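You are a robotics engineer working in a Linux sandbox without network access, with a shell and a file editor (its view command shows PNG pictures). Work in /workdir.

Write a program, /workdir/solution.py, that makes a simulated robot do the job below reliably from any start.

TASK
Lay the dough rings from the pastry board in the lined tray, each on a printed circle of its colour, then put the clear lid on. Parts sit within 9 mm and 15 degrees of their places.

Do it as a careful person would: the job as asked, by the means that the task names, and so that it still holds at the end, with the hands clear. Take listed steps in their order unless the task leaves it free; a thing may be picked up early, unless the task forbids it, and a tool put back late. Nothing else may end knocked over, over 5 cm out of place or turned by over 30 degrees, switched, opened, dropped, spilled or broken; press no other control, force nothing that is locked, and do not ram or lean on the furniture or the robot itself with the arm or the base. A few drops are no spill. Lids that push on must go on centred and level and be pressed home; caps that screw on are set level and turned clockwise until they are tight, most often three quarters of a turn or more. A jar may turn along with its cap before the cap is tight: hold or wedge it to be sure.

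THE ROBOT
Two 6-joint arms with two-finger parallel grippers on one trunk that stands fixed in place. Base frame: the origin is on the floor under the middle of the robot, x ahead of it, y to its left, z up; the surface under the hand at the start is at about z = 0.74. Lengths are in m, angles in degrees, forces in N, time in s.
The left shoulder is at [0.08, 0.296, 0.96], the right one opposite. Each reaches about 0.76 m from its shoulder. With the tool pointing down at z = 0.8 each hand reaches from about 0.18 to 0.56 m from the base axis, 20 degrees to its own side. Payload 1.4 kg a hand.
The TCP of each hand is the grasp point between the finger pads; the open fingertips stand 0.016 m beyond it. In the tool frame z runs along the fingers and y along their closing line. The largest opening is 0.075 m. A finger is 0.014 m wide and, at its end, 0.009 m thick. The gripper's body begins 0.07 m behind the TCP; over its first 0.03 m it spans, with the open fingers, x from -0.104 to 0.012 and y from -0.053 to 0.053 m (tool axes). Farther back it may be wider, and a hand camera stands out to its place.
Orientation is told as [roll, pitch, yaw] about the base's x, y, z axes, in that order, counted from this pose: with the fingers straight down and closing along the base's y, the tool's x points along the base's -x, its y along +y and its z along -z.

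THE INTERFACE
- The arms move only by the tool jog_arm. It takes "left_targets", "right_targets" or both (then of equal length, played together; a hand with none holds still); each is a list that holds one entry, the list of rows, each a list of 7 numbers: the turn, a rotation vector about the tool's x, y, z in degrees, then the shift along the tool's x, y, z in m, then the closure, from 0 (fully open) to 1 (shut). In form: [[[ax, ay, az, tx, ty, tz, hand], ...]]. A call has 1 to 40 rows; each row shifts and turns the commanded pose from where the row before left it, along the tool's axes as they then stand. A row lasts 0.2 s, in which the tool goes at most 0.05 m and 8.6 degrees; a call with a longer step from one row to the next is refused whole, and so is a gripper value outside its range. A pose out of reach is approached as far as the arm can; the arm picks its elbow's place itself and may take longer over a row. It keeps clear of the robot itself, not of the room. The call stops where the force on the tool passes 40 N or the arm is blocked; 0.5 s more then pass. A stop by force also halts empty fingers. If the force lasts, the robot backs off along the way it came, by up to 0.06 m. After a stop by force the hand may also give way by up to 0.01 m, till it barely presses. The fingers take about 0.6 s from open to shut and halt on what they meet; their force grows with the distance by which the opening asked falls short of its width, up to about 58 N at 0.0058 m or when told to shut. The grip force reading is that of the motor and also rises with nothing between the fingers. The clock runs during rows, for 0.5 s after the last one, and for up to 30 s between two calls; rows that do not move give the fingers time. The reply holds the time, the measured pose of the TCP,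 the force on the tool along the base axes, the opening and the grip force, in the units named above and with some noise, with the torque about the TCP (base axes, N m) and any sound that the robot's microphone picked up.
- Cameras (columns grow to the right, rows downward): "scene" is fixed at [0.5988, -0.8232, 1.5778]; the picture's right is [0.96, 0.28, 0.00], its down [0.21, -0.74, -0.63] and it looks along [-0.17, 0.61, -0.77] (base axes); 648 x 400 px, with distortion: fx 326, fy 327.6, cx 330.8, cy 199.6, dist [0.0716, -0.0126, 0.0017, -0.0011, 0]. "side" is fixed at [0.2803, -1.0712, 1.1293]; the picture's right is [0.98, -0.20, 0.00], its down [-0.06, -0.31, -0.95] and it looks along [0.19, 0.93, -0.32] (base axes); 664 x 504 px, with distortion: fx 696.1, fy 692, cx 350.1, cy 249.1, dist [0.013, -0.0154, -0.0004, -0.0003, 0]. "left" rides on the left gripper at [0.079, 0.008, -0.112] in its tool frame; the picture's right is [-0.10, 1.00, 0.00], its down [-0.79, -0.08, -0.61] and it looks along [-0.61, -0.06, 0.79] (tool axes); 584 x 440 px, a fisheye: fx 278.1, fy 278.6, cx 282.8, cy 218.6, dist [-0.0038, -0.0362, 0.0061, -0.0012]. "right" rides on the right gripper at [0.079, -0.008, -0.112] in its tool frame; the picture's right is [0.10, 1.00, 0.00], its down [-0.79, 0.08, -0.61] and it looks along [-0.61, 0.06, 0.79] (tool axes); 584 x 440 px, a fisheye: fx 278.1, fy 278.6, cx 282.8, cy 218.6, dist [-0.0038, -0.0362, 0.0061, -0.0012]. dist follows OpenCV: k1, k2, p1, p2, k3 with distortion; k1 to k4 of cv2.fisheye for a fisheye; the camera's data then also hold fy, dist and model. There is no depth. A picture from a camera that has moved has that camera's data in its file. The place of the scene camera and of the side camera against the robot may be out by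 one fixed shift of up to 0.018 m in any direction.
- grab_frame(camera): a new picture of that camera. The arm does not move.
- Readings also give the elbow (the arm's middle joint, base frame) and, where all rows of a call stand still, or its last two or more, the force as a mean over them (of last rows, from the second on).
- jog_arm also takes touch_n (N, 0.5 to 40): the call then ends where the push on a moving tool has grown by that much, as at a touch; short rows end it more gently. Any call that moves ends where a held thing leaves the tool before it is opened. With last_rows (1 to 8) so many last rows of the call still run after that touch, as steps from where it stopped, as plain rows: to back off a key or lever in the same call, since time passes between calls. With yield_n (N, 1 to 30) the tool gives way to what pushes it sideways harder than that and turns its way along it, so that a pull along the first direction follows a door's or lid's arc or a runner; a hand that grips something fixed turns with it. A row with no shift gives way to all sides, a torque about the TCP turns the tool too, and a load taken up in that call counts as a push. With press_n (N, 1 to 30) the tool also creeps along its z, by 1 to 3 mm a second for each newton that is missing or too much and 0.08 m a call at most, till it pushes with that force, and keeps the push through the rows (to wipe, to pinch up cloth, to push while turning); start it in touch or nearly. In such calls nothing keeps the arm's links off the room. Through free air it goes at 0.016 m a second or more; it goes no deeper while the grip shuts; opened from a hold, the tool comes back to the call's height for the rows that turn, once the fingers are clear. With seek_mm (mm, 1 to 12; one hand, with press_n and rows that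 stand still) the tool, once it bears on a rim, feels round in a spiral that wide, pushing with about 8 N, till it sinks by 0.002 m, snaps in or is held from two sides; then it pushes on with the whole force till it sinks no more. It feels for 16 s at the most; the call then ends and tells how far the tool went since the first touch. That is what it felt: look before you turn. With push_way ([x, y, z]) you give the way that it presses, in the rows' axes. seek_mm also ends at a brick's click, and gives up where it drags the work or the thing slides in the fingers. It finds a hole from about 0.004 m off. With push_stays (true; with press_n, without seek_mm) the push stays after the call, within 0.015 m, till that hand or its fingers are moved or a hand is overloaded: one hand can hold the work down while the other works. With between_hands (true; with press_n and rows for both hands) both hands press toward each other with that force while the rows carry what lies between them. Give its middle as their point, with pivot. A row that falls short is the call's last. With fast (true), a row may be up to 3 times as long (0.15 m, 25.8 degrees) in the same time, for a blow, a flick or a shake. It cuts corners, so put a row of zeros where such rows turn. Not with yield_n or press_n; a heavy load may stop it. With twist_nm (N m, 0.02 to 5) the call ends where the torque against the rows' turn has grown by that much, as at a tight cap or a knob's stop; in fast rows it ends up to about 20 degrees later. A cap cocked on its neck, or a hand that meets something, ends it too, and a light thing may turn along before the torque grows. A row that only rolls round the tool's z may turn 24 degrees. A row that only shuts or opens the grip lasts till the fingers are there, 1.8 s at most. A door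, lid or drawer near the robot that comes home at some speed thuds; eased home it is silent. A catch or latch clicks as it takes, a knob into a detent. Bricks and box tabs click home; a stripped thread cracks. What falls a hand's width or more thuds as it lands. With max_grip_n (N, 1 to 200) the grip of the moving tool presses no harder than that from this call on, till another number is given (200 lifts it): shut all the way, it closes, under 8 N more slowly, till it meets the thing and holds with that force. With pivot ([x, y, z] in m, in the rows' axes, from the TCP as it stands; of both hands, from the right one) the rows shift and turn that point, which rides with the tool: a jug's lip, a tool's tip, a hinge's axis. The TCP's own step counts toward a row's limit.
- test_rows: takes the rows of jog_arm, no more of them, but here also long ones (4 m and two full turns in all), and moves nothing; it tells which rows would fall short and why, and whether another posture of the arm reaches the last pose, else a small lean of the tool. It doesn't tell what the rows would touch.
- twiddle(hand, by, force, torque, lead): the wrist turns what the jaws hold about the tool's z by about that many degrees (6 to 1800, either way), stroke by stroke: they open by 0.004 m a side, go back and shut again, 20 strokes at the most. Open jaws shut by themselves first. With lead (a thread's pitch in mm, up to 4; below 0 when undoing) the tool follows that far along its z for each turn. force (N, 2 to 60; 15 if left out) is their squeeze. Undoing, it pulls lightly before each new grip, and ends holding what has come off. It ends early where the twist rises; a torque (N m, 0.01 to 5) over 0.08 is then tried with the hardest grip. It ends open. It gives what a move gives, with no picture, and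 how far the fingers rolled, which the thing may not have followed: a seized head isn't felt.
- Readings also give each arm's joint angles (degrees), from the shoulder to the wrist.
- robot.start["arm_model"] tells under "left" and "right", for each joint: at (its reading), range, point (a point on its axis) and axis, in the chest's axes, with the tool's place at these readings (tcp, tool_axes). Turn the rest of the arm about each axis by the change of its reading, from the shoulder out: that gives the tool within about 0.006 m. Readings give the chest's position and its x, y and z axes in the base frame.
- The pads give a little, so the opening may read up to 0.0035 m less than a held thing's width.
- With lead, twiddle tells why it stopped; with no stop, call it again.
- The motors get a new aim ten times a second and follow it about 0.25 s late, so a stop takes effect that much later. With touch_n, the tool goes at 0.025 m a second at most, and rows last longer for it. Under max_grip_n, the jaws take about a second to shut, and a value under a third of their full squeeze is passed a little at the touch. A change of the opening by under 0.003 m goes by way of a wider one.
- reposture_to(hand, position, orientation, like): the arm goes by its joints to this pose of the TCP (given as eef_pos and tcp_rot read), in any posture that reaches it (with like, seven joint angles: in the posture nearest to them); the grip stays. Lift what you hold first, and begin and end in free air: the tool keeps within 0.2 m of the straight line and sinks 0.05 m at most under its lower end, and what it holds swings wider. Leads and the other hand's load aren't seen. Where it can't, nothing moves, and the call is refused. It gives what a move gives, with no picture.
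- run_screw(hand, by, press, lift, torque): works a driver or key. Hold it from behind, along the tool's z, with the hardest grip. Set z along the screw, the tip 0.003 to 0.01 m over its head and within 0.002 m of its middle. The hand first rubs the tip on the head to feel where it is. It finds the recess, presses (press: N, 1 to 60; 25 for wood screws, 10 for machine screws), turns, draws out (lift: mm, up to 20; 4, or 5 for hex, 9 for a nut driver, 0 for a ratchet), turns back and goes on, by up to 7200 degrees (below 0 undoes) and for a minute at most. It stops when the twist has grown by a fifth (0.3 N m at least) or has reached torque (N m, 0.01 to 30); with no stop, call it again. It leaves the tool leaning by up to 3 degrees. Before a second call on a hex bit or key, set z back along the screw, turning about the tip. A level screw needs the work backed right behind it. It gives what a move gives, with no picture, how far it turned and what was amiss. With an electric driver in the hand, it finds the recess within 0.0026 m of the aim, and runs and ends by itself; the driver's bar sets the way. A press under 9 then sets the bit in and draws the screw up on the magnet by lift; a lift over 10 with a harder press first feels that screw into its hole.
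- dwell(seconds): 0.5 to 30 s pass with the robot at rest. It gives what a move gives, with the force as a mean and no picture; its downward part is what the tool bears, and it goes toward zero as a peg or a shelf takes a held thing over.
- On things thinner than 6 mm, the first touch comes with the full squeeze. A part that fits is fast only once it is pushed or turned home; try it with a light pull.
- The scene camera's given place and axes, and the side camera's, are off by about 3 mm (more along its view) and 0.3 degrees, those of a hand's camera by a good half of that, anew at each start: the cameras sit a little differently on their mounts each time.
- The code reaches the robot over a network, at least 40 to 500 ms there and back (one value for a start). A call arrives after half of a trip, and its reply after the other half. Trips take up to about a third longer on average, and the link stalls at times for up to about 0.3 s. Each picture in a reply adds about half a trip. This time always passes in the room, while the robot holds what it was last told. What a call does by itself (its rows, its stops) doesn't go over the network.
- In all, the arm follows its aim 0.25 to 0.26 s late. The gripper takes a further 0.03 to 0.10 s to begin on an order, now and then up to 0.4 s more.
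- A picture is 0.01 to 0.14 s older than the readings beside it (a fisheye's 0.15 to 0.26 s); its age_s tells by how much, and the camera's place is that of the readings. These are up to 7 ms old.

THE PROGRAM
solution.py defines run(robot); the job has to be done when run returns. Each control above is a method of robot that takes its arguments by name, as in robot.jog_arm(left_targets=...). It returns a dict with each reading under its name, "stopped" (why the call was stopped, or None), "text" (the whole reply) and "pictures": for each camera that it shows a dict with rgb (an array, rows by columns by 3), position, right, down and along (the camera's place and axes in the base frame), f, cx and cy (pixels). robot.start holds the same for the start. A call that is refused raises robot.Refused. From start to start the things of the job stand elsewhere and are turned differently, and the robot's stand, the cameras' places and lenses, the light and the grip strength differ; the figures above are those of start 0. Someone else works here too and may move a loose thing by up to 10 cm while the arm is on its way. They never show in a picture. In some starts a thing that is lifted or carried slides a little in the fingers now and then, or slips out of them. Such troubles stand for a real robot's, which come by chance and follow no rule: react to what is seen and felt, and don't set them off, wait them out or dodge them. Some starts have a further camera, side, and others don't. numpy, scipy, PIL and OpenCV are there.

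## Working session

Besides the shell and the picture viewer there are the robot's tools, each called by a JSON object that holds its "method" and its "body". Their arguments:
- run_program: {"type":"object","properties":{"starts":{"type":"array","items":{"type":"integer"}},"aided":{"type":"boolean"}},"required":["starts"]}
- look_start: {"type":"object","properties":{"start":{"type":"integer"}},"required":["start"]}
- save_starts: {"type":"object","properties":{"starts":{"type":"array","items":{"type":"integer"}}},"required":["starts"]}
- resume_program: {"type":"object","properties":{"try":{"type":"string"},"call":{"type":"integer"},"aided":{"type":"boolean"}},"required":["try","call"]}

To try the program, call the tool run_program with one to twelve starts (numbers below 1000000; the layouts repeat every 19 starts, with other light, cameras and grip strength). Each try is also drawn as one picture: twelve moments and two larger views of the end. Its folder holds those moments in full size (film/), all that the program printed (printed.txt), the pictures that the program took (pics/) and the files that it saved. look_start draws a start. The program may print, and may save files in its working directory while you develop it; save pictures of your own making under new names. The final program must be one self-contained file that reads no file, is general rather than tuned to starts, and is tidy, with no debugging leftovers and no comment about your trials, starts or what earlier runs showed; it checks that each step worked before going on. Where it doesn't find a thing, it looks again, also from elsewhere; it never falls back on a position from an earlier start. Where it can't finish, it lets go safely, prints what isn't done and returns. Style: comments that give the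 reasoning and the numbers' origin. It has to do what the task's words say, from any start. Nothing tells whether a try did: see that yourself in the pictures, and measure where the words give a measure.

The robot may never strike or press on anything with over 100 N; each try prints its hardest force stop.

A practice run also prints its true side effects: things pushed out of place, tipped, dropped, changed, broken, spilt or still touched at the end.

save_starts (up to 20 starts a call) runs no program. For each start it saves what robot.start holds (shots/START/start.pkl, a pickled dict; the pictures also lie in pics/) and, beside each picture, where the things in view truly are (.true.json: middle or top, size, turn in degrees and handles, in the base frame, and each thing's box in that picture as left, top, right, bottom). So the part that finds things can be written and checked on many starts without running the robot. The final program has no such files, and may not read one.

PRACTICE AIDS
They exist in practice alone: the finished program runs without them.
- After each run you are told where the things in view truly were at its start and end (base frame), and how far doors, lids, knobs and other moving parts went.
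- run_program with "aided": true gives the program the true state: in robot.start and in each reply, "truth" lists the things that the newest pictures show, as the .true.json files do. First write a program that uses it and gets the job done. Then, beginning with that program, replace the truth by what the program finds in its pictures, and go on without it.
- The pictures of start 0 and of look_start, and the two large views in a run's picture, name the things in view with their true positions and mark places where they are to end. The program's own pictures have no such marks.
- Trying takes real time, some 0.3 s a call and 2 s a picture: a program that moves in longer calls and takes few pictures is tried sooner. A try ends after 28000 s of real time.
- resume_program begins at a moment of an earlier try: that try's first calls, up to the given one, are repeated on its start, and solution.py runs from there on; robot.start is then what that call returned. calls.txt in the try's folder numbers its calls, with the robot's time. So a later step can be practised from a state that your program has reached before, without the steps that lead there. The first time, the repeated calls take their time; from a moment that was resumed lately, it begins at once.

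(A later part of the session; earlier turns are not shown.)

```bash
cd /workdir; ls; wc -l src/*.py; cat build.sh; ls runs | tail -30
```

```text
build.sh
dev
pics
runs
shots
solution.py
src
start0
view
   190 src/a_geometry.py
   318 src/b_vision.py
   416 src/c_belief.py
   207 src/d_arm.py
   154 src/e_planner.py
   589 src/f_job.py
  1874 total
#!/bin/bash
# build.sh [experiment file]  -> solution.py with logging;  build.sh final -> plain
cd /workdir
if [ "$1" = final ]; then cat src/[a-z]_*.py > solution.py; else cat src/[a-z]_*.py $1 dev/wrap.py > solution.py; fi
python3 -m pyflakes solution.py 2>/dev/null; python3 -c "import ast;ast.parse(open('solution.py').read())"; wc -l solution.py
018_start95
018_start96
018_start98
019_start0
019_start10
019_start12
019_start13
019_start17
019_start3
019_start4
019_start6
019_start7
019_start9
020_start114
020_start115
020_start116
020_start119
020_start122
020_start124
020_start125
020_start129
021_start1
021_start11
021_start13
021_start17
021_start3
021_start4
021_start5
021_start8
022_start125
```

```bash
cd /workdir; cat src/f_job.py
```

```text
# ---------------------------------------------------------------- the job

# Survey stations as (azimuth toward the robot's middle, radius, hand's yaw from radial, tilt), in degrees
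# and m.  The yaws differ so that the wrist's errors show.  The left hand keeps inside its own shoulder.
SURVEY = {"right": [(25, 0.27, -10, -5), (5, 0.36, 15, 3), (15, 0.46, -25, 12), (45, 0.44, -15, 12), (55, 0.36, 15, 0)],
          "left": [(45, 0.38, 10, 3), (50, 0.27, -10, -6), (10, 0.24, 25, -8), (8, 0.36, 30, 3), (10, 0.5, 15, 18),
                   (28, 0.52, -15, 20)]}
SURVEY_Z = 0.93
FALLS = 0.003, 0.006, 0.009, 0.012   # heights from which a ring may be let go
RELAY_COST = 4   # what setting a ring down and taking it anew counts, beside the costs of the grasps
MOST_STEPS = 100  # about four times what the job takes when all goes well
MOST_SETBACKS = 8  # in a row


class HeldRing:
    """The ring in a hand: its middle and axis in tool axes, and the tilt at which it lies level."""
    WIDTH = 0.04, 0.056

    def __init__(self, arm, ring, place):
        self.arm, self.ring, self.taken_at = arm, ring, arm.tool
        self.middle = carry(np.linalg.inv(arm.tool), place) * (1, 0, 1)   # the jaws centre it
        self.axis = arm.tool[2, :3].copy()
        self.tilt = np.arctan2(-self.axis[0], -self.axis[2])

    def find_in(self, view):
        """Find it in the hand anew, as it may have slid, and leave it out of the picture."""
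        tool = self.arm.tool
        axis, expected = tool[:3, :3] @ self.axis, carry(tool, self.middle)
        clear, view.clear = view.clear, np.ones_like(view.clear)
        seeds = [expected + tool[:3, :3] @ step for step in ((0, 0, 0), (0, 0, 0.006), (0.006, 0, 0), (-0.006, 0, 0))]
        fits = [fit for seed in seeds if (fit := view.fit_ring(self.ring.colour, seed, axis)) and fit[1] > 0.45]
        view.clear = clear
        if fits:
            # The picture gives a line of sight; the ring is put on it where a slide, mostly downward, explains it best.
            sight = unit(max(fits, key=lambda fit: fit[1])[0] - view.eye)
            slide = np.diag([1, 1, 2]) ** 2
            weighed = np.linalg.solve(slide, sight)
            seen = view.eye + sight * (weighed @ (expected - view.eye)) / (weighed @ sight)
            self.middle = carry(np.linalg.inv(tool), seen)
        view.hide(view.ring_outline(carry(tool, self.middle), axis)[0])


class HeldLid:
    """The lid in a hand, with its pose in tool axes."""
    WIDTH = 0.013, 0.026

    def __init__(self, arm, lid):
        self.arm, self.in_hand, self.taken_at = arm, np.linalg.inv(arm.tool) @ lid, arm.tool

    @property
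    def middle(self):
        return self.in_hand[:3, 3]

    def tool_for(self, lid):
        return lid @ np.linalg.inv(self.in_hand)

    def find_in(self, view):
        """Find it in the hand anew: it may slide, or swing about the line along which the jaws close."""
        expected = self.arm.tool @ self.in_hand
        for step in ((0, 0, 0, 0, 0, 0), (0, 0, 0, 0, 0.12, 0), (0, 0, 0, 0, -0.12, 0), (0, 0, -0.008, 0, 0, 0)):
            seen, _ = view.fit_lid(expected @ small_pose(np.array(step)), (0.005, 0.002, 0.003, 0.03, 0.08, 0.04))
            if seen is not None:
                self.in_hand = np.linalg.inv(self.arm.tool) @ seen
                break
        view.see_through(self.arm.tool @ self.in_hand)


class Job:
    def __init__(self, robot):
        self.belief = Belief()
        self.arms = [Arm(robot, hand, self.belief) for hand in ("right", "left")]
        self.active = None     # the arm that is out over the table
        self.held = None
        self.surveys = self.pushes = 0
        self.inspected = False   # whether the tray has been looked over since a ring was last moved
        self.lid_at = None       # where the lid was last let go
        self.lid_tries = 0
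        self.lid_is_on = False

    # -- getting about

    def station(self, arm, azimuth, radius, yaw, tilt, z=SURVEY_Z):
        azimuth, yaw = arm.side * azimuth * DEG, arm.side * yaw * DEG
        while True:   # drawn in until the elbow is well bent
            position = column_of(arm.side) * (1, 1, 0) + radius * turn(2, azimuth)[:, 0] + z * UP
            tool, radius = pose(heading(azimuth + yaw, tilt * DEG), position), radius - 0.01
            if inverse(arm.side, tool)[2] > STRAIGHT_ELBOW + 28 * DEG:
                return tool

    def rise(self, arm):
        """The poses that lift a hand straight up to carrying height, if it is lower."""
        short = CARRY_Z - carry(arm.tool, GRASP)[2] + arm.opening / 2 * abs(arm.tool[2, 1])   # rolled, one finger hangs lower
        return [raised(arm.tool, short)] if short > 0.012 else []

    def park(self, arm):
        """High and close to its own column, where the other arm can pass."""
        arm.go(*self.rise(arm), self.station(arm, -30 if arm.side > 0 else 0, 0.27, 0, 25, 1.13), stride=0.035)

    def travel(self, arm, goal):
        """Go to a pose over the things; the other arm first gets out of the way."""
        if self.active is not arm:
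            self.park(next(other for other in self.arms if other is not arm))
            self.active = arm
        if not arm.command_known:
            arm.go(*self.rise(arm))
            arm.fix_command()
        arm.go(*self.rise(arm), goal)

    def load_is_gone(self):
        return self.held and not self.held.WIDTH[0] < self.held.arm.opening < self.held.WIDTH[1]

    def check_grip(self):
        if self.load_is_gone():
            raise Setback("the load has slipped out of the fingers")

    def look(self, arm):
        """A picture that upsets much of the belief has to be borne out by a second: the arm may have been swaying."""
        for wary in (True, False):
            self.check_grip()
            view = arm.view()
            if self.held:
                self.held.find_in(view)
            if self.belief.see(arm, view, wary):
                return view
            arm.read(arm.robot.dwell(seconds=0.5))

    def over(self, point, swing=0):
        """The nearer arm, and a pose from which it sees a point from above."""
        arm = min(self.arms, key=lambda arm: np.linalg.norm(point - column_of(arm.side)))
        reach = point - column_of(arm.side)
        azimuth = np.clip(arm.side * np.arctan2(reach[1], reach[0]) / DEG + swing, 0 if arm.side < 0 else -40, 60)
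        radius = np.clip(np.hypot(*reach[:2]) - 0.04, 0.24, 0.54)
        return arm, self.station(arm, azimuth, radius, -swing, np.interp(radius, (0.24, 0.4, 0.54), (-8, 2, 20)))

    def look_at(self, point, swing=0):
        arm, station = self.over(point, swing)
        self.travel(arm, station)
        self.look(arm)

    def survey(self):
        """Look over the whole table; later rounds stand a little differently."""
        shift, self.surveys = self.surveys % 3, self.surveys + 1
        for arm in self.arms:
            for azimuth, radius, yaw, tilt in SURVEY[arm.hand]:
                self.travel(arm, self.station(arm, azimuth + 4 * shift, radius, yaw * (1 - shift), tilt + 2 * shift))
                self.look(arm)
        self.belief.rest_rings()

    def find_tray(self):
        """Seek the tray where it last was, then all round; with an empty hand, which hides least."""
        belief = self.belief
        if self.held:
            self.put_back()
        for swing, ahead in ((0, 0), (-10, 0.06), (10, -0.06), (0, 0.12), (-20, 0)):
            if belief.cell_colours is None and belief.tray_hint is not None:
                self.look_at(belief.tray_hint + (ahead, 0, 0), swing)
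        if belief.cell_colours is None:
            self.survey()
        if belief.cell_colours is None:
            raise Setback("the tray was not found")
        self.inspect_tray()

    # -- one ring

    def close_in(self, arm, ring, planned, heights):
        """Come down over a ring in steps, looking before each.  `planned` is the tool's pose at the ring's
        place as it is known now; gives that pose at the place where the ring was last seen."""
        belief = self.belief
        place = belief.place(ring)
        ring.tried.append(planned[:3, :3])
        self.travel(arm, raised(planned, max(CARRY_Z - place[2], 0.04)))
        for height in heights:
            view = self.look(arm)
            # The first look has to show its outline, the second its colour; but from low down
            # something else may hide it, so after two failed tries the belief is trusted.
            missed = ring not in belief.in_sight and (height == heights[0] or view.lacks_ring(ring.colour, place))
            if ring not in belief.rings or np.linalg.norm(belief.place(ring) - place) > 0.01 or missed and ring.failures < 2:
                belief.lost_at = place
                raise Setback("a ring is not where it was")
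            goal = pose(planned[:3, :3], planned[:3, 3] + belief.place(ring) - place)
            arm.go(raised(goal, height), stride=0.012)
        return goal

    def pick(self, arm, ring, tilt_costs):
        belief = self.belief
        _, rotation, opening = Grasps(belief, arm, belief.place(ring), ring).best(tilt_costs)
        arm.set_opening(opening)
        goal = self.close_in(arm, ring, aim(belief.place(ring), rotation), (0.025, 0.004))
        arm.trim(raised(goal, 0.003), across=0.002)
        arm.go(raised(arm.tool, goal[2, 3] - arm.tool[2, 3] - 0.001), free=False)
        place = belief.place(ring)
        belief.hand_was_at(place)
        # With the pads above the ring's top or beside its middle, the jaws would only flick it away.
        if np.linalg.norm(carry(arm.tool, GRASP) - place) > 0.012:
            belief.lost_at = place
            raise Setback("the fingers don't get down beside a ring")
        arm.grip(0)
        if not HeldRing.WIDTH[0] < (width := arm.opening) < HeldRing.WIDTH[1]:
            belief.lost_at = place
            arm.grip(opening)
            raise Setback(f"the jaws closed to {width:.3f} m, not on a ring")
        belief.forget(ring)
        ring.tried.clear()
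        self.held = HeldRing(arm, ring, place)

    def lay(self, target):
        """Set the held ring down at target(), which follows the belief as the pictures refine it."""
        held, arm, belief = self.held, self.held.arm, self.belief
        planned = target()
        # The tray's walls slope, so beside them the fingers have more room if they let go a little higher.
        tilt_costs = tilt_change_cost(TILTS, held.tilt)
        ways = [(*Grasps(belief, arm, planned + fall * UP, held.ring).best(tilt_costs), fall) for fall in FALLS]
        _, rotation, opening, fall = min(ways, key=lambda way: way[0] + ((way[3] - FALLS[0]) / 0.004) ** 2)
        held.ring.tried.append(rotation)
        self.travel(arm, raised(aim(planned, rotation, held.middle), CARRY_Z - planned[2]))
        for height in (0.025, fall + 0.001):
            self.look(arm)
            if belief.cell_colours is None or np.linalg.norm(target() - planned) > 0.015 or not self.free_for_ring(target()):
                raise Setback("the place for a ring has moved or is taken")
            goal = aim(target(), rotation, held.middle)
            arm.go(raised(goal, height), stride=0.012)
        arm.trim(raised(goal, fall), [held.middle])
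        self.check_grip()
        place = carry(arm.tool, held.middle) * (1, 1, 0) + planned[2] * UP
        arm.grip(opening)
        self.held = None
        held.ring.tried.clear()
        belief.hand_was_at(place)
        belief.add(held.ring, place, (0.003, 0.003, 0.0015))
        arm.go(*self.rise(arm), stride=0.015)
        self.look(arm)

    def carry_ring(self, arm, ring, tilt_costs, cell, place):
        """To a cell's circle, or else to a resting place."""
        if not self.held:
            self.pick(arm, ring, tilt_costs)
        self.lay(lambda: place if cell is None else self.spot_on(cell))
        ring.layings += cell is not None

    def draw_nearer(self, arm, ring, first, last, opening, tip):
        belief = self.belief
        arm.set_opening(opening)
        goal = self.close_in(arm, ring, first, (0.03, 0.01))
        arm.trim(raised(goal, 0.01), [tip], across=0.003, height=0.006)
        # The outstretched arm gives about a centimetre for a newton, so aiming this low presses lightly.
        arm.go(raised(goal, -0.016), stride=0.01, free=False)
        start = belief.place(ring)
        if carry(arm.tool, tip)[2] > start[2] + TUBE_HEIGHT + 0.012:
            raise Setback("the fingers don't get down to a far ring")
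        arm.go(raised(last, -0.016), stride=0.008, free=False)
        # It may have been left behind anywhere on the way.
        stroke = (carry(last, tip) - start) * (1, 1, 0)
        belief.forget(ring)
        belief.add(ring, start + stroke, np.abs(stroke) / 3 + (0.008, 0.008, 0.001))
        for twist in np.array([30, -30, 30, 0]) * DEG * -np.sign(last[2, 1]):
            arm.go(*self.rise(arm), stride=0.015)
            view = self.look(arm)
            if not twist or view.on_ring(view.dough[ring.colour], carry(arm.tool, tip) - TUBE_HEIGHT * UP) < 0.55:
                break
            # It is wedged on the fingertip and has come up with it; twisted against the table, it comes off.
            twisted = aim(carry(last, tip), last[:3, :3] @ turn(2, twist), tip)
            arm.go(raised(last, -0.005), raised(twisted, -0.005), stride=0.012, free=False)
            last = twisted
        if ring in belief.rings and np.linalg.norm(belief.place(ring) - start) < 0.008:
            raise Setback("a far ring did not come along")
        ring.tried.clear()

    def topple(self):
        """Push over the ring that stands on its edge; the next look shows where it has fallen."""
        belief = self.belief
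        (middle, axis), belief.standing = belief.standing, None
        self.pushes += 1
        cost, first, last, arm = min((way_to_topple(belief, arm, middle, axis) for arm in self.arms), key=lambda way: way[0])
        if cost >= NO_WAY:
            raise Setback("a ring stands on its edge, out of reach")
        arm.set_opening(NEARLY_SHUT)
        self.travel(arm, raised(first, 0.055))
        belief.lost_at = last[:3, 3]
        arm.go(first, last, stride=0.01, free=False)

    # -- the lid

    def find_lid(self):
        """The lid's pose; it is sought where it last was, then all round."""
        right, left = self.arms
        stations = [self.over(self.lid_at, swing) for swing in (0, -15, 15)] if self.lid_at is not None else []
        stations += [(right, self.station(right, *s)) for s in ((-20, 0.3, 10, 0), (-30, 0.42, 20, 8), (0, 0.36, 0, 3),
                                                                (-45, 0.3, 25, 0), (35, 0.4, -15, 5))]
        for arm, station in stations + [(left, self.station(left, 20, 0.36, 0, 3))]:
            self.travel(arm, station)
            view = arm.view()
            if (lid := view.find_lid()) is not None:
                return self.look_through(arm, view, lid)
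        raise Setback("the lid was not found")

    def look_through(self, arm, view, lid):
        """Take in a picture that shows the lid; the lid's pose follows any correction of the camera's."""
        from_camera = np.linalg.inv(view.camera) @ lid
        view.see_through(lid)
        self.belief.see(arm, view)
        return view.camera @ from_camera

    def lid_seat(self, lid):
        """Where the lid belongs, turned whichever way round is nearer to how it lies."""
        middle, yaw, _ = self.belief.tray_box()
        seat = pose(turn(2, yaw), (*middle, TRAY_TOP_Z + 0.0015))
        return seat if seat[:3, 0] @ lid[:3, 0] > 0 else seat @ pose(turn(2, np.pi), 0)

    def lid_sits(self, lid):
        """Its lips leave it 3 to 5 mm of play in the tray; one that rides on the tray's rim lifts that side by 9 mm."""
        corners = np.array([(x, y, 0) for x in (-1, 1) for y in (-1, 1)]) * (*LID_HALF, 0)
        off = carry(lid, corners) - carry(self.lid_seat(lid), corners)
        return np.linalg.norm(off.mean(0)[:2]) < 0.007 and np.abs(off[:, :2]).max() < 0.012 and np.abs(off[:, 2]).max() < 0.006

    def take_lid(self, lid):
        # The grasp, in the lid's axes: the jaws close across the handle, at a tilt that reaches both places.
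        grasps = aim(0.013 * UP, heading(np.array([0, np.pi])[:, None], np.arange(0, 37, 4) * DEG)).reshape(-1, 4, 4)
        costs = np.array([sum(reach_cost(self.belief, arm, at @ grasps) for at in (lid, self.lid_seat(lid)))
                          + 3 * grasps[:, 0, 2] ** 2 + (arm.side < 0) for arm in self.arms])
        if costs.min() >= NO_WAY:
            raise Setback("the lid lies out of reach")
        which, grasp = np.unravel_index(costs.argmin(), costs.shape)
        arm, grasp = self.arms[which], grasps[grasp]
        arm.set_opening(0.055)
        self.travel(arm, raised(lid @ grasp, 0.09))
        for height in (0.03, 0.001):
            view = arm.view()
            self.lid_at = lid[:3, 3]
            lid, _ = view.fit_lid(lid, (0.01, 0.01, 0.004, 0.015, 0.015, 0.05))
            if lid is None:
                raise Setback("the lid is not where it was")
            lid = self.look_through(arm, view, lid)
            arm.go(raised(lid @ grasp, height), stride=0.012)
        arm.trim(lid @ grasp, across=0.002)
        arm.grip(0, LID_GRIP)
        if not HeldLid.WIDTH[0] < (width := arm.opening) < HeldLid.WIDTH[1]:
            arm.grip(0.055)
            raise Setback(f"the jaws closed to {width:.3f} m, not on the lid's handle")
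        self.held, arm.load = HeldLid(arm, lid), LID_WEIGHT

    def seat_lid(self):
        held, arm = self.held, self.held.arm
        clear = LID_LIP + 0.045   # over the tray's rim, for the way across
        for _ in range(2):        # straight up, then level as it is seen to hang
            lid = arm.tool @ held.in_hand
            level = turn(2, np.arctan2(lid[1, 0], lid[0, 0]))
            arm.go(held.tool_for(pose(level, (*lid[:2, 3], TRAY_TOP_Z + clear))), stride=0.012)
            self.look(arm)
        for height in (clear, LID_LIP + 0.018, LID_LIP + 0.004):
            seat = self.lid_seat(lid)
            arm.go(held.tool_for(raised(seat, height)), stride=0.015)
            self.look(arm)
            if self.belief.cell_colours is None:
                arm.go(raised(arm.tool, clear - height), stride=0.012)
                raise Setback("the tray has moved")
        goal = held.tool_for(self.lid_seat(lid))
        ends = carry(held.in_hand, [(0.1, 0, 0), (-0.1, 0, 0)])
        arm.trim(raised(goal, LID_LIP + 0.003), ends, across=0.002, height=0.005)
        arm.go(goal, stride=0.006, free=False)
        self.lid_tries += 1
        self.let_go(0.008)

    def let_go(self, lower_by):
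        """Hand the load's weight over to what lies under it, press lightly, open and draw back."""
        held, arm = self.held, self.held.arm
        arm.load = 0
        arm.go(raised(arm.tool, -lower_by), stride=0.006, free=False)
        arm.grip(held.WIDTH[1] + 0.019)
        self.lose_hold()
        arm.go(raised(arm.tool, 0.07), stride=0.015)

    def lose_hold(self):
        """The hand is empty now; what it held is to be sought under it."""
        under = carry(self.held.arm.tool, self.held.middle)
        if isinstance(self.held, HeldLid):
            self.lid_at = under
        else:
            self.belief.lost_at = under
        self.held.arm.load, self.held = 0, None

    # -- what to do next

    def free_for_ring(self, point, but=None, gap=-0.004):
        return all(np.linalg.norm((self.belief.place(ring) - point)[:2]) > 2 * RING_RADIUS + gap
                   for ring in self.belief.rings if ring is not but)

    def seat_of(self, cell):
        return self.belief.cells()[cell] + TUBE_HEIGHT * UP

    def spot_on(self, cell):
        """Where to lay a ring on a circle: up to 3 mm off its middle, away from neighbours that lie too near."""
        seat, push = self.seat_of(cell), np.zeros(3)
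        for ring in self.belief.rings:
            away = (seat - self.belief.place(ring)) * (1, 1, 0)
            push += unit(away) * max(2 * RING_RADIUS + 0.005 - np.linalg.norm(away), 0)
        return seat + unit(push) * min(np.linalg.norm(push), 0.003)

    def loose_rings(self):
        """Rings that don't lie flat on a circle of their colour.  Of the task's 9 mm, 3 are kept for the
        pictures' errors; for a ring that has been laid three times, half as much."""
        belief, loose = self.belief, []
        for ring in belief.rings:
            off = belief.place(ring) - self.seat_of(belief.cell_colours == ring.colour)
            if np.linalg.norm(off[:, :2], axis=1).min() > (0.006 if ring.layings < 3 else 0.0075) or off[0, 2] > 0.007:
                loose.append(ring)
        return loose

    def cell_for(self, ring):
        """Its own circle if it lies near one, else the farthest free one of its colour: then the camera,
        which hangs low behind the hand at long reach, passes over empty paper."""
        belief = self.belief
        cells = [cell for cell in np.flatnonzero(belief.cell_colours == ring.colour) if self.free_for_ring(self.seat_of(cell), ring)]
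        own = [cell for cell in cells if ring in belief.rings and np.linalg.norm(self.seat_of(cell) - belief.place(ring)) < 0.03]
        return max(own or cells, key=lambda cell: self.seat_of(cell)[0], default=None)

    def resting_places(self, but=None):
        """Flat, free places between the arms where a ring can wait: on the board, or else on the table."""
        places = []
        for x, y in itertools.product(np.arange(0.3, 0.6, 0.035), np.arange(-0.06, 0.25, 0.035)):
            point = np.array([x, y, 0])
            edge = box_distance(point, self.belief.board) if self.belief.board else 1
            on_table = edge > 0.055 and x > self.belief.table_front() + RING_RADIUS
            if (edge < -0.032 or on_table) and box_distance(point, self.belief.tray_box()) > 0.06:
                point[2] = self.belief.level_at(point)[0] + TUBE_HEIGHT
                if self.free_for_ring(point, but, gap=0.015):
                    places.append(point)
        return places

    def plan(self, rings):
        """The best next move with one of these rings, as (cost, ring, function that makes the move), or None."""
        belief, memory = self.belief, {}

        def by_tilt(arm, point, but=None):
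            key = arm.side, tuple(point), but
            if key not in memory:
                memory[key] = Grasps(belief, arm, point, but).by_tilt
            return memory[key]

        def onward(costs):
            """For each tilt of taking, the least cost of setting down."""
            return (costs + tilt_change_cost(TILTS, TILTS[:, None])).min(1)

        moves, hard, places = [], [], self.resting_places()
        for ring in rings:
            cell = self.cell_for(ring)
            in_hand = ring not in belief.rings
            near_goal = ring if in_hand or box_distance(belief.place(ring), belief.tray_box()) < 0 else None
            laying = [onward(by_tilt(arm, self.seat_of(cell) + FALLS[1] * UP, near_goal)) if cell is not None else 0 * TILTS for arm in self.arms]
            # Far circles go first, and rings that gave trouble last.
            priority = 3 * ring.failures - (0 if cell is None else 60 * self.seat_of(cell)[0])
            if in_hand:
                as_held = np.where(np.arange(len(TILTS)) == np.abs(TILTS - self.held.tilt).argmin(), 0, NO_WAY)
                taking = [as_held + NO_WAY * (arm is not self.held.arm) for arm in self.arms]
            else:
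                taking = [by_tilt(arm, belief.place(ring), ring) for arm in self.arms]
            for arm, take, lay in zip(self.arms, taking, laying):
                extra = priority + 0.7 * (arm is not self.active)
                if cell is not None and (cost := (take + lay).min()) < NO_WAY:
                    moves.append((cost + extra, ring, partial(self.carry_ring, arm, ring, lay, cell, None)))
                for place in places if take.min() < NO_WAY and (cell is not None or near_goal) else []:
                    rest = onward(by_tilt(arm, place))
                    later = min((by_tilt(other, place) + costs).min() for other, costs in zip(self.arms, laying))
                    if (cost := (take + rest).min() + later) < NO_WAY:
                        cost += RELAY_COST + extra + (place[2] < BOARD_Z + 0.002)
                        moves.append((cost, ring, partial(self.carry_ring, arm, ring, rest, None, place)))
            if not in_hand and cell is not None and np.min(taking) > RELAY_COST:
                hard.append((ring, priority + 2 * RELAY_COST))
        for ring, extra in hard:   # a draw is mostly followed by a relay; planning one takes long, so only where it may win
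            for arm in self.arms:
                far = np.linalg.norm((belief.place(ring) - column_of(arm.side))[:2]) > 0.58
                if far and all(move[0] > extra + 2 for move in moves) and (way := way_to_draw(belief, arm, ring)):
                    moves.append((way[0] + extra, ring, partial(self.draw_nearer, arm, ring, *way[1:])))
        return min(moves, key=lambda move: move[0], default=None)

    def empty_cells(self):
        laid = [self.belief.place(ring) for ring in set(self.belief.rings) - set(self.loose_rings())]
        return [cell for cell in range(len(CELLS)) if all(np.linalg.norm(self.seat_of(cell) - p) > 0.02 for p in laid)]

    def rings_to_lay(self):
        wanted = self.belief.cell_colours[self.empty_cells()]
        return [ring for ring in self.loose_rings() if ring.colour in wanted and ring.failures < 6]

    def inspect_tray(self):
        for ahead, swing in ((-0.06, -8), (0.09, 8)):
            self.look_at(self.belief.cells().mean(0) + (ahead, 0, 0), swing)
        self.inspected = True

    def step_with_rings(self):
        """Do the next thing for the rings; False if there is nothing more to do for them."""
        belief = self.belief
        rings = [self.held.ring] if self.held else self.rings_to_lay()
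        if belief.lost_at is not None and not self.held:
            point, belief.lost_at = belief.lost_at, None
            for swing in (0, 12, -12):
                if not swing or len(belief.rings) < len(CELLS):
                    self.look_at(point, swing)
        elif belief.standing and not self.held and self.pushes < 6:
            self.topple()
        elif not self.held and not self.inspected and any(ring.layings for ring in rings):
            self.inspect_tray()   # a slanting look can be millimetres off: none is laid again without one from above
        elif move := self.plan(rings):
            self.inspected = False
            try:
                move[2]()
            except Setback:
                move[1].failures += 1
                raise
        elif self.held:
            self.put_back()
        elif not self.inspected:
            self.inspect_tray()
        elif self.empty_cells() and self.surveys < 4:
            self.survey()
        else:
            return False
        return True

    def step_with_lid(self):
        """Do the next thing for the lid; False if there is nothing more to do for it."""
        if not self.held:
            lid = self.find_lid()
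            if self.belief.cell_colours is None:
                raise Setback("the tray has moved")
            self.lid_is_on = self.lid_sits(lid)
            if self.lid_is_on or self.lid_tries >= 4:
                return False
            self.take_lid(lid)
        self.seat_lid()
        return True

    def put_back(self):
        """Set the load down where it was taken; the soft arm stops with a few newtons on whatever is there."""
        held = self.held
        attempt(self.travel, held.arm, raised(held.taken_at, 0.07))
        middle = carry(held.arm.tool, held.middle)
        self.let_go(middle[2] - self.belief.level_at(middle)[0] - TUBE_HEIGHT)

    def recover(self):
        """After a setback: learn whether the hand still holds its load, and lift it clear."""
        arm = self.active or self.arms[0]
        arm.read(arm.robot.dwell(seconds=1))
        if self.load_is_gone():
            self.lose_hold()
        elif arm.closure == 1 and not self.held:   # stopped as the jaws shut: they must not take anything along
            attempt(arm.grip, arm.opening + 0.01)
        attempt(arm.go, *self.rise(arm))

    def work(self):
        """First the rings, then the lid.  Gives what isn't done."""
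        undone, stages = {}, [self.step_with_rings, self.step_with_lid]

        def step():
            if self.belief.cell_colours is None:
                self.find_tray()
            elif not stages[0]():
                if stages.pop(0) == self.step_with_rings:
                    undone.update({cell: f"a {COLOURS[self.belief.cell_colours[cell]]} circle has no ring on it"
                                   for cell in self.empty_cells()})

        setbacks = 0
        for _ in range(MOST_STEPS):
            if stages and setbacks < MOST_SETBACKS:
                setbacks = 0 if attempt(step) else setbacks + 1
                if setbacks:
                    self.recover()
        return list(undone.values()) + ["the rings are not all laid"] * (len(stages) == 2) + ["the lid is not on"] * (not self.lid_is_on)


def attempt(action, *arguments):
    """Whether an action went through; a setback is told."""
    try:
        action(*arguments)
        return True
    except Setback as setback:
        print("Setback:", setback)
        return False


def run(robot):
    job = Job(robot)
    attempt(job.survey)
    undone = job.work()
    if job.held:
        attempt(job.put_back)
    for _ in range(3):   # the hand must end clear, even if its way up is stopped once or twice
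        if not job.active or attempt(job.park, job.active):
            break
    print("Not done: " + "; ".join(undone) if undone else "The rings lie on their circles and the lid is on.")
```

```bash
cd /workdir; cat src/a_geometry.py src/d_arm.py
```

```text
"""Lay the dough rings on the printed circles of their colour, then put the lid on the tray.

The arms are soft and their readings are off by some degrees, while the rings must go
between neighbours with a few millimetres to spare.  So the program
  * keeps one Kalman filter over each arm's errors and the places of tray and rings, fed by
    the hand cameras (Belief),
  * leads every joint by its friction lag and trims the last millimetres (Arm),
  * picks hand, yaw and tilt of each grasp for reach and clearance (Planner), and
  * always works from what it last saw, so a moved or lost ring is just another ring to lay (Job).
Lengths are in m and angles in radians, unless a name or comment says otherwise.
"""
import itertools
from functools import partial

import cv2
import numpy as np
from scipy.spatial.transform import Rotation

DEG = np.pi / 180
UP = np.array([0.0, 0.0, 1.0])

# The arm's links and ranges, from robot.start["arm_model"] (its third joint is fixed and left out).
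COLUMN = np.array([0.06, 0.30, 0.96])   # where the left arm's first axis stands; the right is mirrored
SHOULDER, UPPER_ARM, FOREARM, WRIST = 0.02, 0.264, 0.2522, 0.074
STRAIGHT_ELBOW = 13.76 * DEG
TCP_FROM_WRIST = np.array([0.044, 0.0, 0.1664])
JOINT_LOW = np.array([-140, -85, 19, -87, 3, -117]) * DEG
JOINT_HIGH = np.array([140, 117, 174, 87, 177, 117]) * DEG
# The arms stand in columns on a deck, whose front edge and top are measured in the pictures.
DECK_X, DECK_Z, COLUMN_RADIUS = 0.168, 0.857, 0.07

# The things' sizes, measured in the pictures.
TABLE_Z, BOARD_Z, TRAY_FLOOR_Z, TRAY_TOP_Z = 0.740, 0.749, 0.744, 0.782
RING_CORE, TUBE_WIDTH, TUBE_HEIGHT = 0.017, 0.0083, 0.0078   # a torus: its middle line and the tube's half axes
RING_RADIUS = RING_CORE + TUBE_WIDTH
CIRCLE_RADIUS = 0.026
TRAY_HALF = np.array([0.179, 0.1285])
TRAY_WALL = 0.034                        # from the outer rim in to the flat floor
CELLS = np.array([(column, row) for row in (-1, 0, 1) for column in range(-2, 3)], float)
CELL_PITCH = np.array([0.0587, 0.0643])
LID_HALF, LID_CORNER, LID_RIM = np.array([0.1793, 0.129]), 0.034, 0.0125
LID_LIP = 0.0095                         # from the underside of its lips up to the middle of its rim
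HANDLE_HALF, HANDLE_TOP = np.array([0.0342, 0.0096]), 0.0245
COLOURS = ("plain", "cocoa", "pandan")

# The fingertips end 0.016 beyond the TCP; 7 mm short of that, the pads meet a lying ring at its waist.
FINGERTIP, GRASP = 0.016 * UP, 0.009 * UP
FULL_OPENING = 0.075


# ---------------------------------------------------------------- geometry

def unit(v):
    return v / (np.linalg.norm(v, axis=-1, keepdims=True) + 1e-12)


def ramp(x, zero, one):
    return np.clip((x - zero) / (one - zero), 0, 1)


def turn(axis, angle):
    """Rotation matrices about base axis 0, 1 or 2."""
    i, j = (axis + 1) % 3, (axis + 2) % 3
    m = np.zeros(np.shape(angle) + (3, 3))
    m[..., axis, axis] = 1
    m[..., i, i] = m[..., j, j] = np.cos(angle)
    m[..., j, i] = np.sin(angle)
    m[..., i, j] = -m[..., j, i]
    return m


def pose(rotation, position):
    m = np.zeros(np.shape(rotation)[:-2] + (4, 4))
    m[..., :3, :3], m[..., :3, 3], m[..., 3, 3] = rotation, position, 1
    return m


def small_pose(six):
    """A pose from a shift and a rotation vector."""
    return pose(Rotation.from_rotvec(six[3:]).as_matrix(), six[:3])


def carry(frame, points):
    """Points given in a frame (or in each of a stack of frames), in that frame's parent."""
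    points = np.asarray(points, float)
    shift = frame[..., None, :3, 3] if points.ndim > 1 else frame[..., :3, 3]
    return points @ np.swapaxes(frame[..., :3, :3], -1, -2) + shift


def heading(yaw, tilt, roll=0.0):
    """Tool axes with the fingers leaning from straight down by tilt, toward the direction yaw."""
    return turn(2, yaw) @ turn(1, np.pi - tilt) @ turn(2, roll)


def aim(point, rotation, held=GRASP):
    """The tool pose that puts the tool's point `held` on `point`."""
    return pose(rotation, point - rotation @ held)


def raised(frame, by):
    return pose(frame[..., :3, :3], frame[..., :3, 3] + by * UP)


def difference(a, b):
    """Rotation vector and shift from pose a to pose b, in a's axes."""
    step = np.linalg.inv(a) @ b
    return Rotation.from_matrix(step[:3, :3]).as_rotvec(), step[:3, 3]


def box_distance(points, box):
    """Signed distance in plan from a rectangle (middle, yaw, half sides)."""
    middle, yaw, half = box
    out = np.abs((points[..., :2] - middle) @ turn(2, yaw)[:2, :2]) - half
    return np.linalg.norm(np.maximum(out, 0), axis=-1) + np.minimum(out.max(-1), 0)


def column_of(side):
    """Foot of an arm's first axis; side is +1 for the right arm and -1 for the left."""
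    return COLUMN * (1, -side, 1)


def forward(side, q):
    """Tool pose at joint angles q (or a stack of them), and a point on each joint's axis with its direction."""
    q = np.moveaxis(q, -1, 0)
    plane = turn(2, side * q[0])
    shoulder = column_of(side) + SHOULDER * plane[..., 0]
    elbow = shoulder + UPPER_ARM * (plane @ turn(1, q[1]))[..., 2]
    wrist = elbow + FOREARM * (plane @ turn(1, q[1] + q[2] - STRAIGHT_ELBOW))[..., 2]
    hand = plane @ turn(1, q[1] + q[2] + q[3])
    flange = wrist + WRIST * hand[..., 2]
    tool = hand @ turn(0, side * (q[4] - np.pi / 2)) @ turn(2, side * q[5])
    points = np.array(np.broadcast_arrays(column_of(side), shoulder, elbow, wrist, flange, flange))
    axes = np.array(np.broadcast_arrays(side * UP, *[plane[..., 1]] * 3, side * hand[..., 0], side * tool[..., 2]))
    return pose(tool, flange + tool @ TCP_FROM_WRIST), points, axes


def inverse(side, tool):
    """Joint angles for a tool pose (or a stack of them); out of reach, the elbow comes out straight."""
    flange = carry(tool, -TCP_FROM_WRIST) - column_of(side)
    azimuth = np.arctan2(flange[..., 1], flange[..., 0])
    m = turn(2, -azimuth) @ tool[..., :3, :3]
    pitch = np.arctan2(m[..., 0, 2], m[..., 2, 2]) % (2 * np.pi)
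    out = np.hypot(flange[..., 0], flange[..., 1]) - SHOULDER - WRIST * np.sin(pitch)
    up = flange[..., 2] - WRIST * np.cos(pitch)
    bend = np.arccos(np.clip((out**2 + up**2 - UPPER_ARM**2 - FOREARM**2) / (2 * UPPER_ARM * FOREARM), -1, 1))
    shoulder = np.arctan2(out, up) - np.arctan2(FOREARM * np.sin(bend), UPPER_ARM + FOREARM * np.cos(bend))
    elbow = bend + STRAIGHT_ELBOW
    return np.stack([side * azimuth, shoulder, elbow, pitch - shoulder - elbow,
                     np.pi / 2 - side * np.arcsin(m[..., 1, 2]), side * np.arctan2(m[..., 1, 0], m[..., 1, 1])], -1)


def joints_near(side, tool, q):
    """Joint angles for a read pose, close to q: near a straight elbow the pose alone tells them badly."""
    for _ in range(2):
        now, points, axes = forward(side, q)
        rotation, shift = (now[:3, :3] @ v for v in difference(now, tool))
        # Weights: the pose is read to 0.04 degrees and 0.15 mm, q is good to 0.3 degrees.
        slopes = np.c_[axes / (0.04 * DEG), np.cross(axes, now[:3, 3] - points) / 0.00015]
        miss = np.r_[rotation / (0.04 * DEG), shift / 0.00015]
        q = q + np.linalg.solve(slopes @ slopes.T + np.eye(6) / (0.3 * DEG) ** 2, slopes @ miss)
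    return q


def between(side, a, b, share):
    """A pose part way from a to b.  It swings round the arm's column, so it stays in reach and off the
    trunk, and it turns the way that the joints do, which is not always the shorter way."""
    ends = [complex(*(t[:2, 3] - column_of(side)[:2])) for t in (a, b)]
    radius = abs(ends[0]) + share * (abs(ends[1]) - abs(ends[0]))
    azimuth = np.angle(ends[0]) + share * np.angle(ends[1] / ends[0])
    position = column_of(side) + radius * turn(2, azimuth)[:, 0]
    position[2] = a[2, 3] + share * (b[2, 3] - a[2, 3])
    return pose(forward(side, (1 - share) * inverse(side, a) + share * inverse(side, b))[0][:3, :3], position)


def finger_points(opening):
    """Corners of slices through both fingers, in tool axes: [finger, point, xyz].

    A finger is 14 by 9 mm at its end; the edge away from the camera flares by 42 degrees, up to the body.
    """
    slices = [(x, opening / 2 + y, 0.016 - back)
              for back in (0, 0.008, 0.016, 0.03, 0.045, 0.065, 0.086)
              for x in np.linspace(0.007, -min(0.007 + 0.9 * back + 3 * max(back - 0.045, 0), 0.104), 3)
              for y in (0, 0.009 + 0.22 * max(back - 0.025, 0))]
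    return np.array([slices, np.multiply(slices, (1, -1, 1))])


# The gripper's body as the task gives it, and the camera: a cube of about 26 mm round its lens.
BODY_POINTS = np.array([(x, y, -0.07) for x in np.linspace(-0.104, 0.012, 10) for y in (-0.053, 0, 0.053)])
CAMERA_CUBE = np.array(list(itertools.product((-0.013, 0.013), repeat=3)))


# ---------------------------------------------------------------- arms

# By how much the command must lead each joint, in degrees: a constant, a part by the way it turns (its
# friction), and both again per metre of the hand's lever beyond the usual.  These are starting values.
LEAD = np.array([[0, -0.1, -0.1, 0.05, 0, 0], [0.3, 1.3, 0.85, 0.6, 0.55, 0.57], [0] * 6, [0, 2, 0, 3, 0, 0]]).T * DEG
LEAD_DOUBT = np.array([0.15, 0.12, 1.0, 1.0]) * DEG
USUAL_LEVER = np.array([0, 0.35, 0.25, 0.05, 0, 0])
STICKING = np.array([0.1, 0.18, 0.2, 0.18, 0.14, 0.14]) * DEG   # scatter of where a joint comes to rest
GIVE = np.array([0, 1.0, 1.0, 6.5, 6.5, 0]) * DEG   # how far a joint yields to a load's N m
LID_WEIGHT = 3.3  # N, by the force reading
GENTLE_GRIP = 8   # N: a ring weighs about 0.2 N, and dough is soft
LID_GRIP = 40     # N: enough to keep the wide lid from swinging about the jaws
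# The outline of the deck's top, with 4 mm to spare for the error of the camera's place.
DECK_TOP = rounded_rectangle(np.array([0.15, 0.45]), 0.001, 150)[0] + (DECK_X - 0.15 + 0.004, 0, DECK_Z)


class Setback(Exception):
    """A step did not work out; the job goes on from a new look."""


def camera_pose(picture):
    axes = np.stack([picture["right"], picture["down"], picture["along"]], 1)
    return pose(Rotation.from_matrix(axes).as_matrix(), picture["position"])


class Arm:
    """Moves one arm to true poses, and looks through its camera."""

    def __init__(self, robot, hand, belief):
        self.robot, self.hand, self.belief = robot, hand, belief
        self.side = 1 if hand == "right" else -1
        self.command = self.read_pose(robot.start)   # rows are steps from the commanded pose, so it is tracked
        self.command_known = False
        self.q, self.last_way = inverse(self.side, self.command), np.zeros(6)
        self.opening, self.closure, self.load = robot.start[hand + "_opening"], 0.0, 0.0
        picture = robot.start["pictures"].get(hand) or self.picture()
        self.mount = np.linalg.inv(self.command) @ camera_pose(picture)
        self.greys = [grey_of(picture["rgb"])]
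        self.lead, self.lead_spread = LEAD.copy(), np.tile(np.diag(LEAD_DOUBT**2), (6, 1, 1))

    @property
    def tool(self):
        return self.belief.tool(self.side, self.q, self.last_way)

    def read_pose(self, reply):
        turned = Rotation.from_euler("xyz", reply[self.hand + "_tcp_rot"], degrees=True).as_matrix()
        return pose(turned @ heading(0, 0), reply[self.hand + "_eef_pos"])

    def note(self, q):
        """Take new joint readings; a joint that moved has its backlash on the side of its command."""
        travel = np.abs(q - self.q)
        pull = np.clip((inverse(self.side, self.command) + self.droop(q) - q) / (0.1 * DEG), -1, 1)
        self.last_way = np.where(travel > 0.15 * DEG, pull, self.last_way)
        self.belief.arm_moved(self.side, travel)
        self.q = q

    def read(self, reply):
        self.opening = reply[self.hand + "_opening"]
        joints = np.delete(reply[self.hand + "_joint angles"], 2) * DEG
        self.note(joints_near(self.side, self.read_pose(reply), joints))

    def fix_command(self):
        """After a stop the command is only roughly known; a move by the joints to that pose makes it exact."""
        if self.command_known:
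            return
        angles = Rotation.from_matrix(self.command[:3, :3] @ heading(0, 0)).as_euler("xyz", degrees=True)
        try:
            self.read(self.robot.reposture_to(hand=self.hand, position=self.command[:3, 3].tolist(), orientation=angles.tolist()))
            self.command_known = True
        except self.robot.Refused:
            pass   # too near something; it is tried again before the next journey

    def picture(self):
        return self.robot.grab_frame(camera=self.hand)["pictures"][self.hand]

    def view(self):
        """A new picture, without the parts that the gripper or the robot's deck covers."""
        for tries_left in (3, 2, 1, 0):   # a picture is older than its pose, so the arm has to be at rest
            picture = self.picture()
            rotation, shift = difference(forward(self.side, self.q)[0] @ self.mount, camera_pose(picture))
            if not tries_left or np.linalg.norm(shift) < 0.0035 and np.linalg.norm(rotation) < 0.4 * DEG:
                break
            self.read(self.robot.dwell(seconds=0.5))
        camera = self.belief.camera(self)
        if camera[2, 3] > TABLE_Z + 0.25:   # from lower down, board or paper would fill the view
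            self.greys.append(grey_of(picture["rgb"]))
        view = View(picture, np.median(self.greys, 0), camera)
        for part in (*finger_points(self.opening), BODY_POINTS):
            view.hide(carry(self.tool, part))
        if view.eye[0] < DECK_X + 0.005:
            view.clear[view.area(DECK_TOP)] = 0
        return view

    def send(self, rows, **options):
        try:
            reply = self.robot.jog_arm(**{self.hand + "_targets": [rows]}, **options)
            short = [key for key in reply if "out of reach" in key and np.array(rows)[:, :6].any()]
            trouble = reply["stopped"] or "".join(short)
        except self.robot.Refused as refusal:
            reply, trouble = self.robot.dwell(seconds=0.5), refusal
        self.read(reply)
        if trouble:
            self.command, self.command_known = self.read_pose(reply), False
            raise Setback(f"the {self.hand} arm stopped: {trouble}")

    def set_opening(self, opening):
        self.closure = float(np.clip(1 - opening / FULL_OPENING, 0, 1))

    def grip(self, opening, force=GENTLE_GRIP):
        self.set_opening(opening)
        self.send([[0.0] * 6 + [self.closure]] * 2, max_grip_n=force)

    def lead_terms(self, q, way):
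        lever = self.belief.joint_errors(self.side, q, 0)[1] - USUAL_LEVER
        return np.stack([np.ones(6), way, lever, way * lever], 1)

    def droop(self, q):
        """How far the load pulls each joint from its command."""
        tool, points, axes = forward(self.side, q)
        return -self.load * GIVE * np.cross(axes, tool[:3, 3] - points)[:, 2]

    def learn_lead(self, way, moved):
        """Refine each moved joint's lead from where it came to rest (recursive least squares)."""
        lag, terms = inverse(self.side, self.command) + self.droop(self.q) - self.q, self.lead_terms(self.q, way)
        if self.q[2] < STRAIGHT_ELBOW + 25 * DEG:   # there the command's share of each joint is uncertain
            moved = moved & (1, 0, 0, 0, 1, 1)
        for j in np.flatnonzero(moved):
            self.lead_spread[j] += np.diag((0.1 * LEAD_DOUBT) ** 2)
            cross = self.lead_spread[j] @ terms[j]
            gain = cross / (terms[j] @ cross + STICKING[j] ** 2)
            self.lead[j] += gain * np.clip(lag[j] - self.lead[j] @ terms[j], -3 * STICKING[j], 3 * STICKING[j])
            self.lead_spread[j] -= np.outer(gain, cross)

    def follow(self, path, free=True):
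        """Lead the joints along a path of readings (backlash aside).

        Friction holds a joint until its command is up to 1.5 degrees ahead, a centimetre or two at the
        hand.  So each command leads by that much, changing sides a row before its joint turns back;
        the command of a joint that is to stay sits in the middle, where it can't creep.
        """
        backlash = self.belief.state[self.belief.part(self.side)][BACKLASH]
        stations, ways, way = [self.q + backlash * self.last_way], [], np.zeros(6)
        for q in path:
            step = q - stations[-1]
            moving = (step * way > 0) | (np.abs(step) > 0.08 * DEG)
            way = np.where(moving, np.sign(step), way)
            stations.append(np.where(moving, q, stations[-1]))
            ways.append(way)
        rows, commands, last = [], [self.command], inverse(self.side, self.command)
        for q, ahead in zip(stations, ways + [way]):
            lead = (self.lead * self.lead_terms(q, ahead)).sum(1) - backlash * np.where(ahead, ahead, self.last_way)
            q = np.clip(q + lead - self.droop(q), JOINT_LOW, JOINT_HIGH)
            rotation, shift = difference(commands[-1], forward(self.side, q)[0])
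            # A row may go 0.05 m and 8.6 degrees.
            count = 1 + int(max(np.linalg.norm(shift) / 0.044, np.linalg.norm(rotation) / (7.5 * DEG)))
            for k in range(1, count + 1):
                commands.append(forward(self.side, last + (q - last) * k / count)[0])
                rotation, shift = difference(*commands[-2:])
                rows.append([*map(float, rotation / DEG), *map(float, shift), self.closure])
            last = q
        rows.append([0.0] * 6 + [self.closure])   # lets the arm come to rest before it is read
        for first in range(0, len(rows), 40):
            self.command = commands[min(first + 40, len(commands) - 1)]
            self.send(rows[first:first + 40])
        if free and self.command_known:
            self.learn_lead(way, (stations[-1] - stations[max(len(stations) - 5, 0)]) * way > 0.3 * DEG)

    def go(self, *goals, stride=0.028, free=True):
        """Go through true tool poses, easing in and out of each; stride is the mean length of a row."""
        path, here = [], self.tool
        for goal in goals:
            rotation, shift = difference(here, goal)
            # Near full reach a short way swings the elbow far; done fast, it overshoots and spoils the next picture.
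            swing = np.abs(inverse(self.side, goal) - inverse(self.side, here)).max()
            count = 2 + int(max(np.linalg.norm(shift) / stride, np.linalg.norm(rotation) / (4.5 * DEG), swing / (4.5 * DEG)))
            for share in (1 - np.cos(np.linspace(0, np.pi, count + 1)[1:])) / 2:
                path.append(self.belief.readings_for(self.side, between(self.side, here, goal, share)))
            here = goal
        self.follow(path, free)

    def trim(self, goal, points=(GRASP,), across=0.0015, height=0.003):
        """Bring points of the tool to where `goal` has them.  Every joint that moves stops a little off,
        so only those are moved that gain more than they risk: mostly the wrist's."""
        points, weights = np.array(points), np.array([1, 1, across / height])
        for tries_made in range(4):
            at = carry(self.tool, points)
            miss = (carry(goal, points) - at) * weights
            worst = max(np.linalg.norm(miss[:, :2], axis=1).max(), np.abs(miss[:, 2]).max())
            if not across < worst < 0.015:   # friction leaves no such miss: something is in the way
                return
            _, pivots, axes = forward(self.side, self.q)
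            slopes = (np.cross(axes[:, None], at - pivots[:, None]) * weights).reshape(6, -1).T
            choices = []
            for used in itertools.product((0, 1), repeat=6):
                part = slopes * used
                stay = len(points) * (0.0004 / DEG) ** 2   # a degree of turning counts like 0.4 mm of miss
                step = np.linalg.solve(part.T @ part + stay * np.eye(6), part.T @ miss.ravel())
                left = np.square(miss.ravel() - part @ step).sum() + stay * step @ step + np.square(part * STICKING).sum()
                choices.append((left, used, step))
            _, used, step = min(choices, key=lambda choice: choice[0])
            if not any(used):
                return
            start = self.q + self.belief.state[self.belief.part(self.side)][BACKLASH] * self.last_way
            # A joint that needs a third try is more likely held by something than by its friction.
            self.follow([start + 0.7 * step, start + step], free=tries_made < 2)
```

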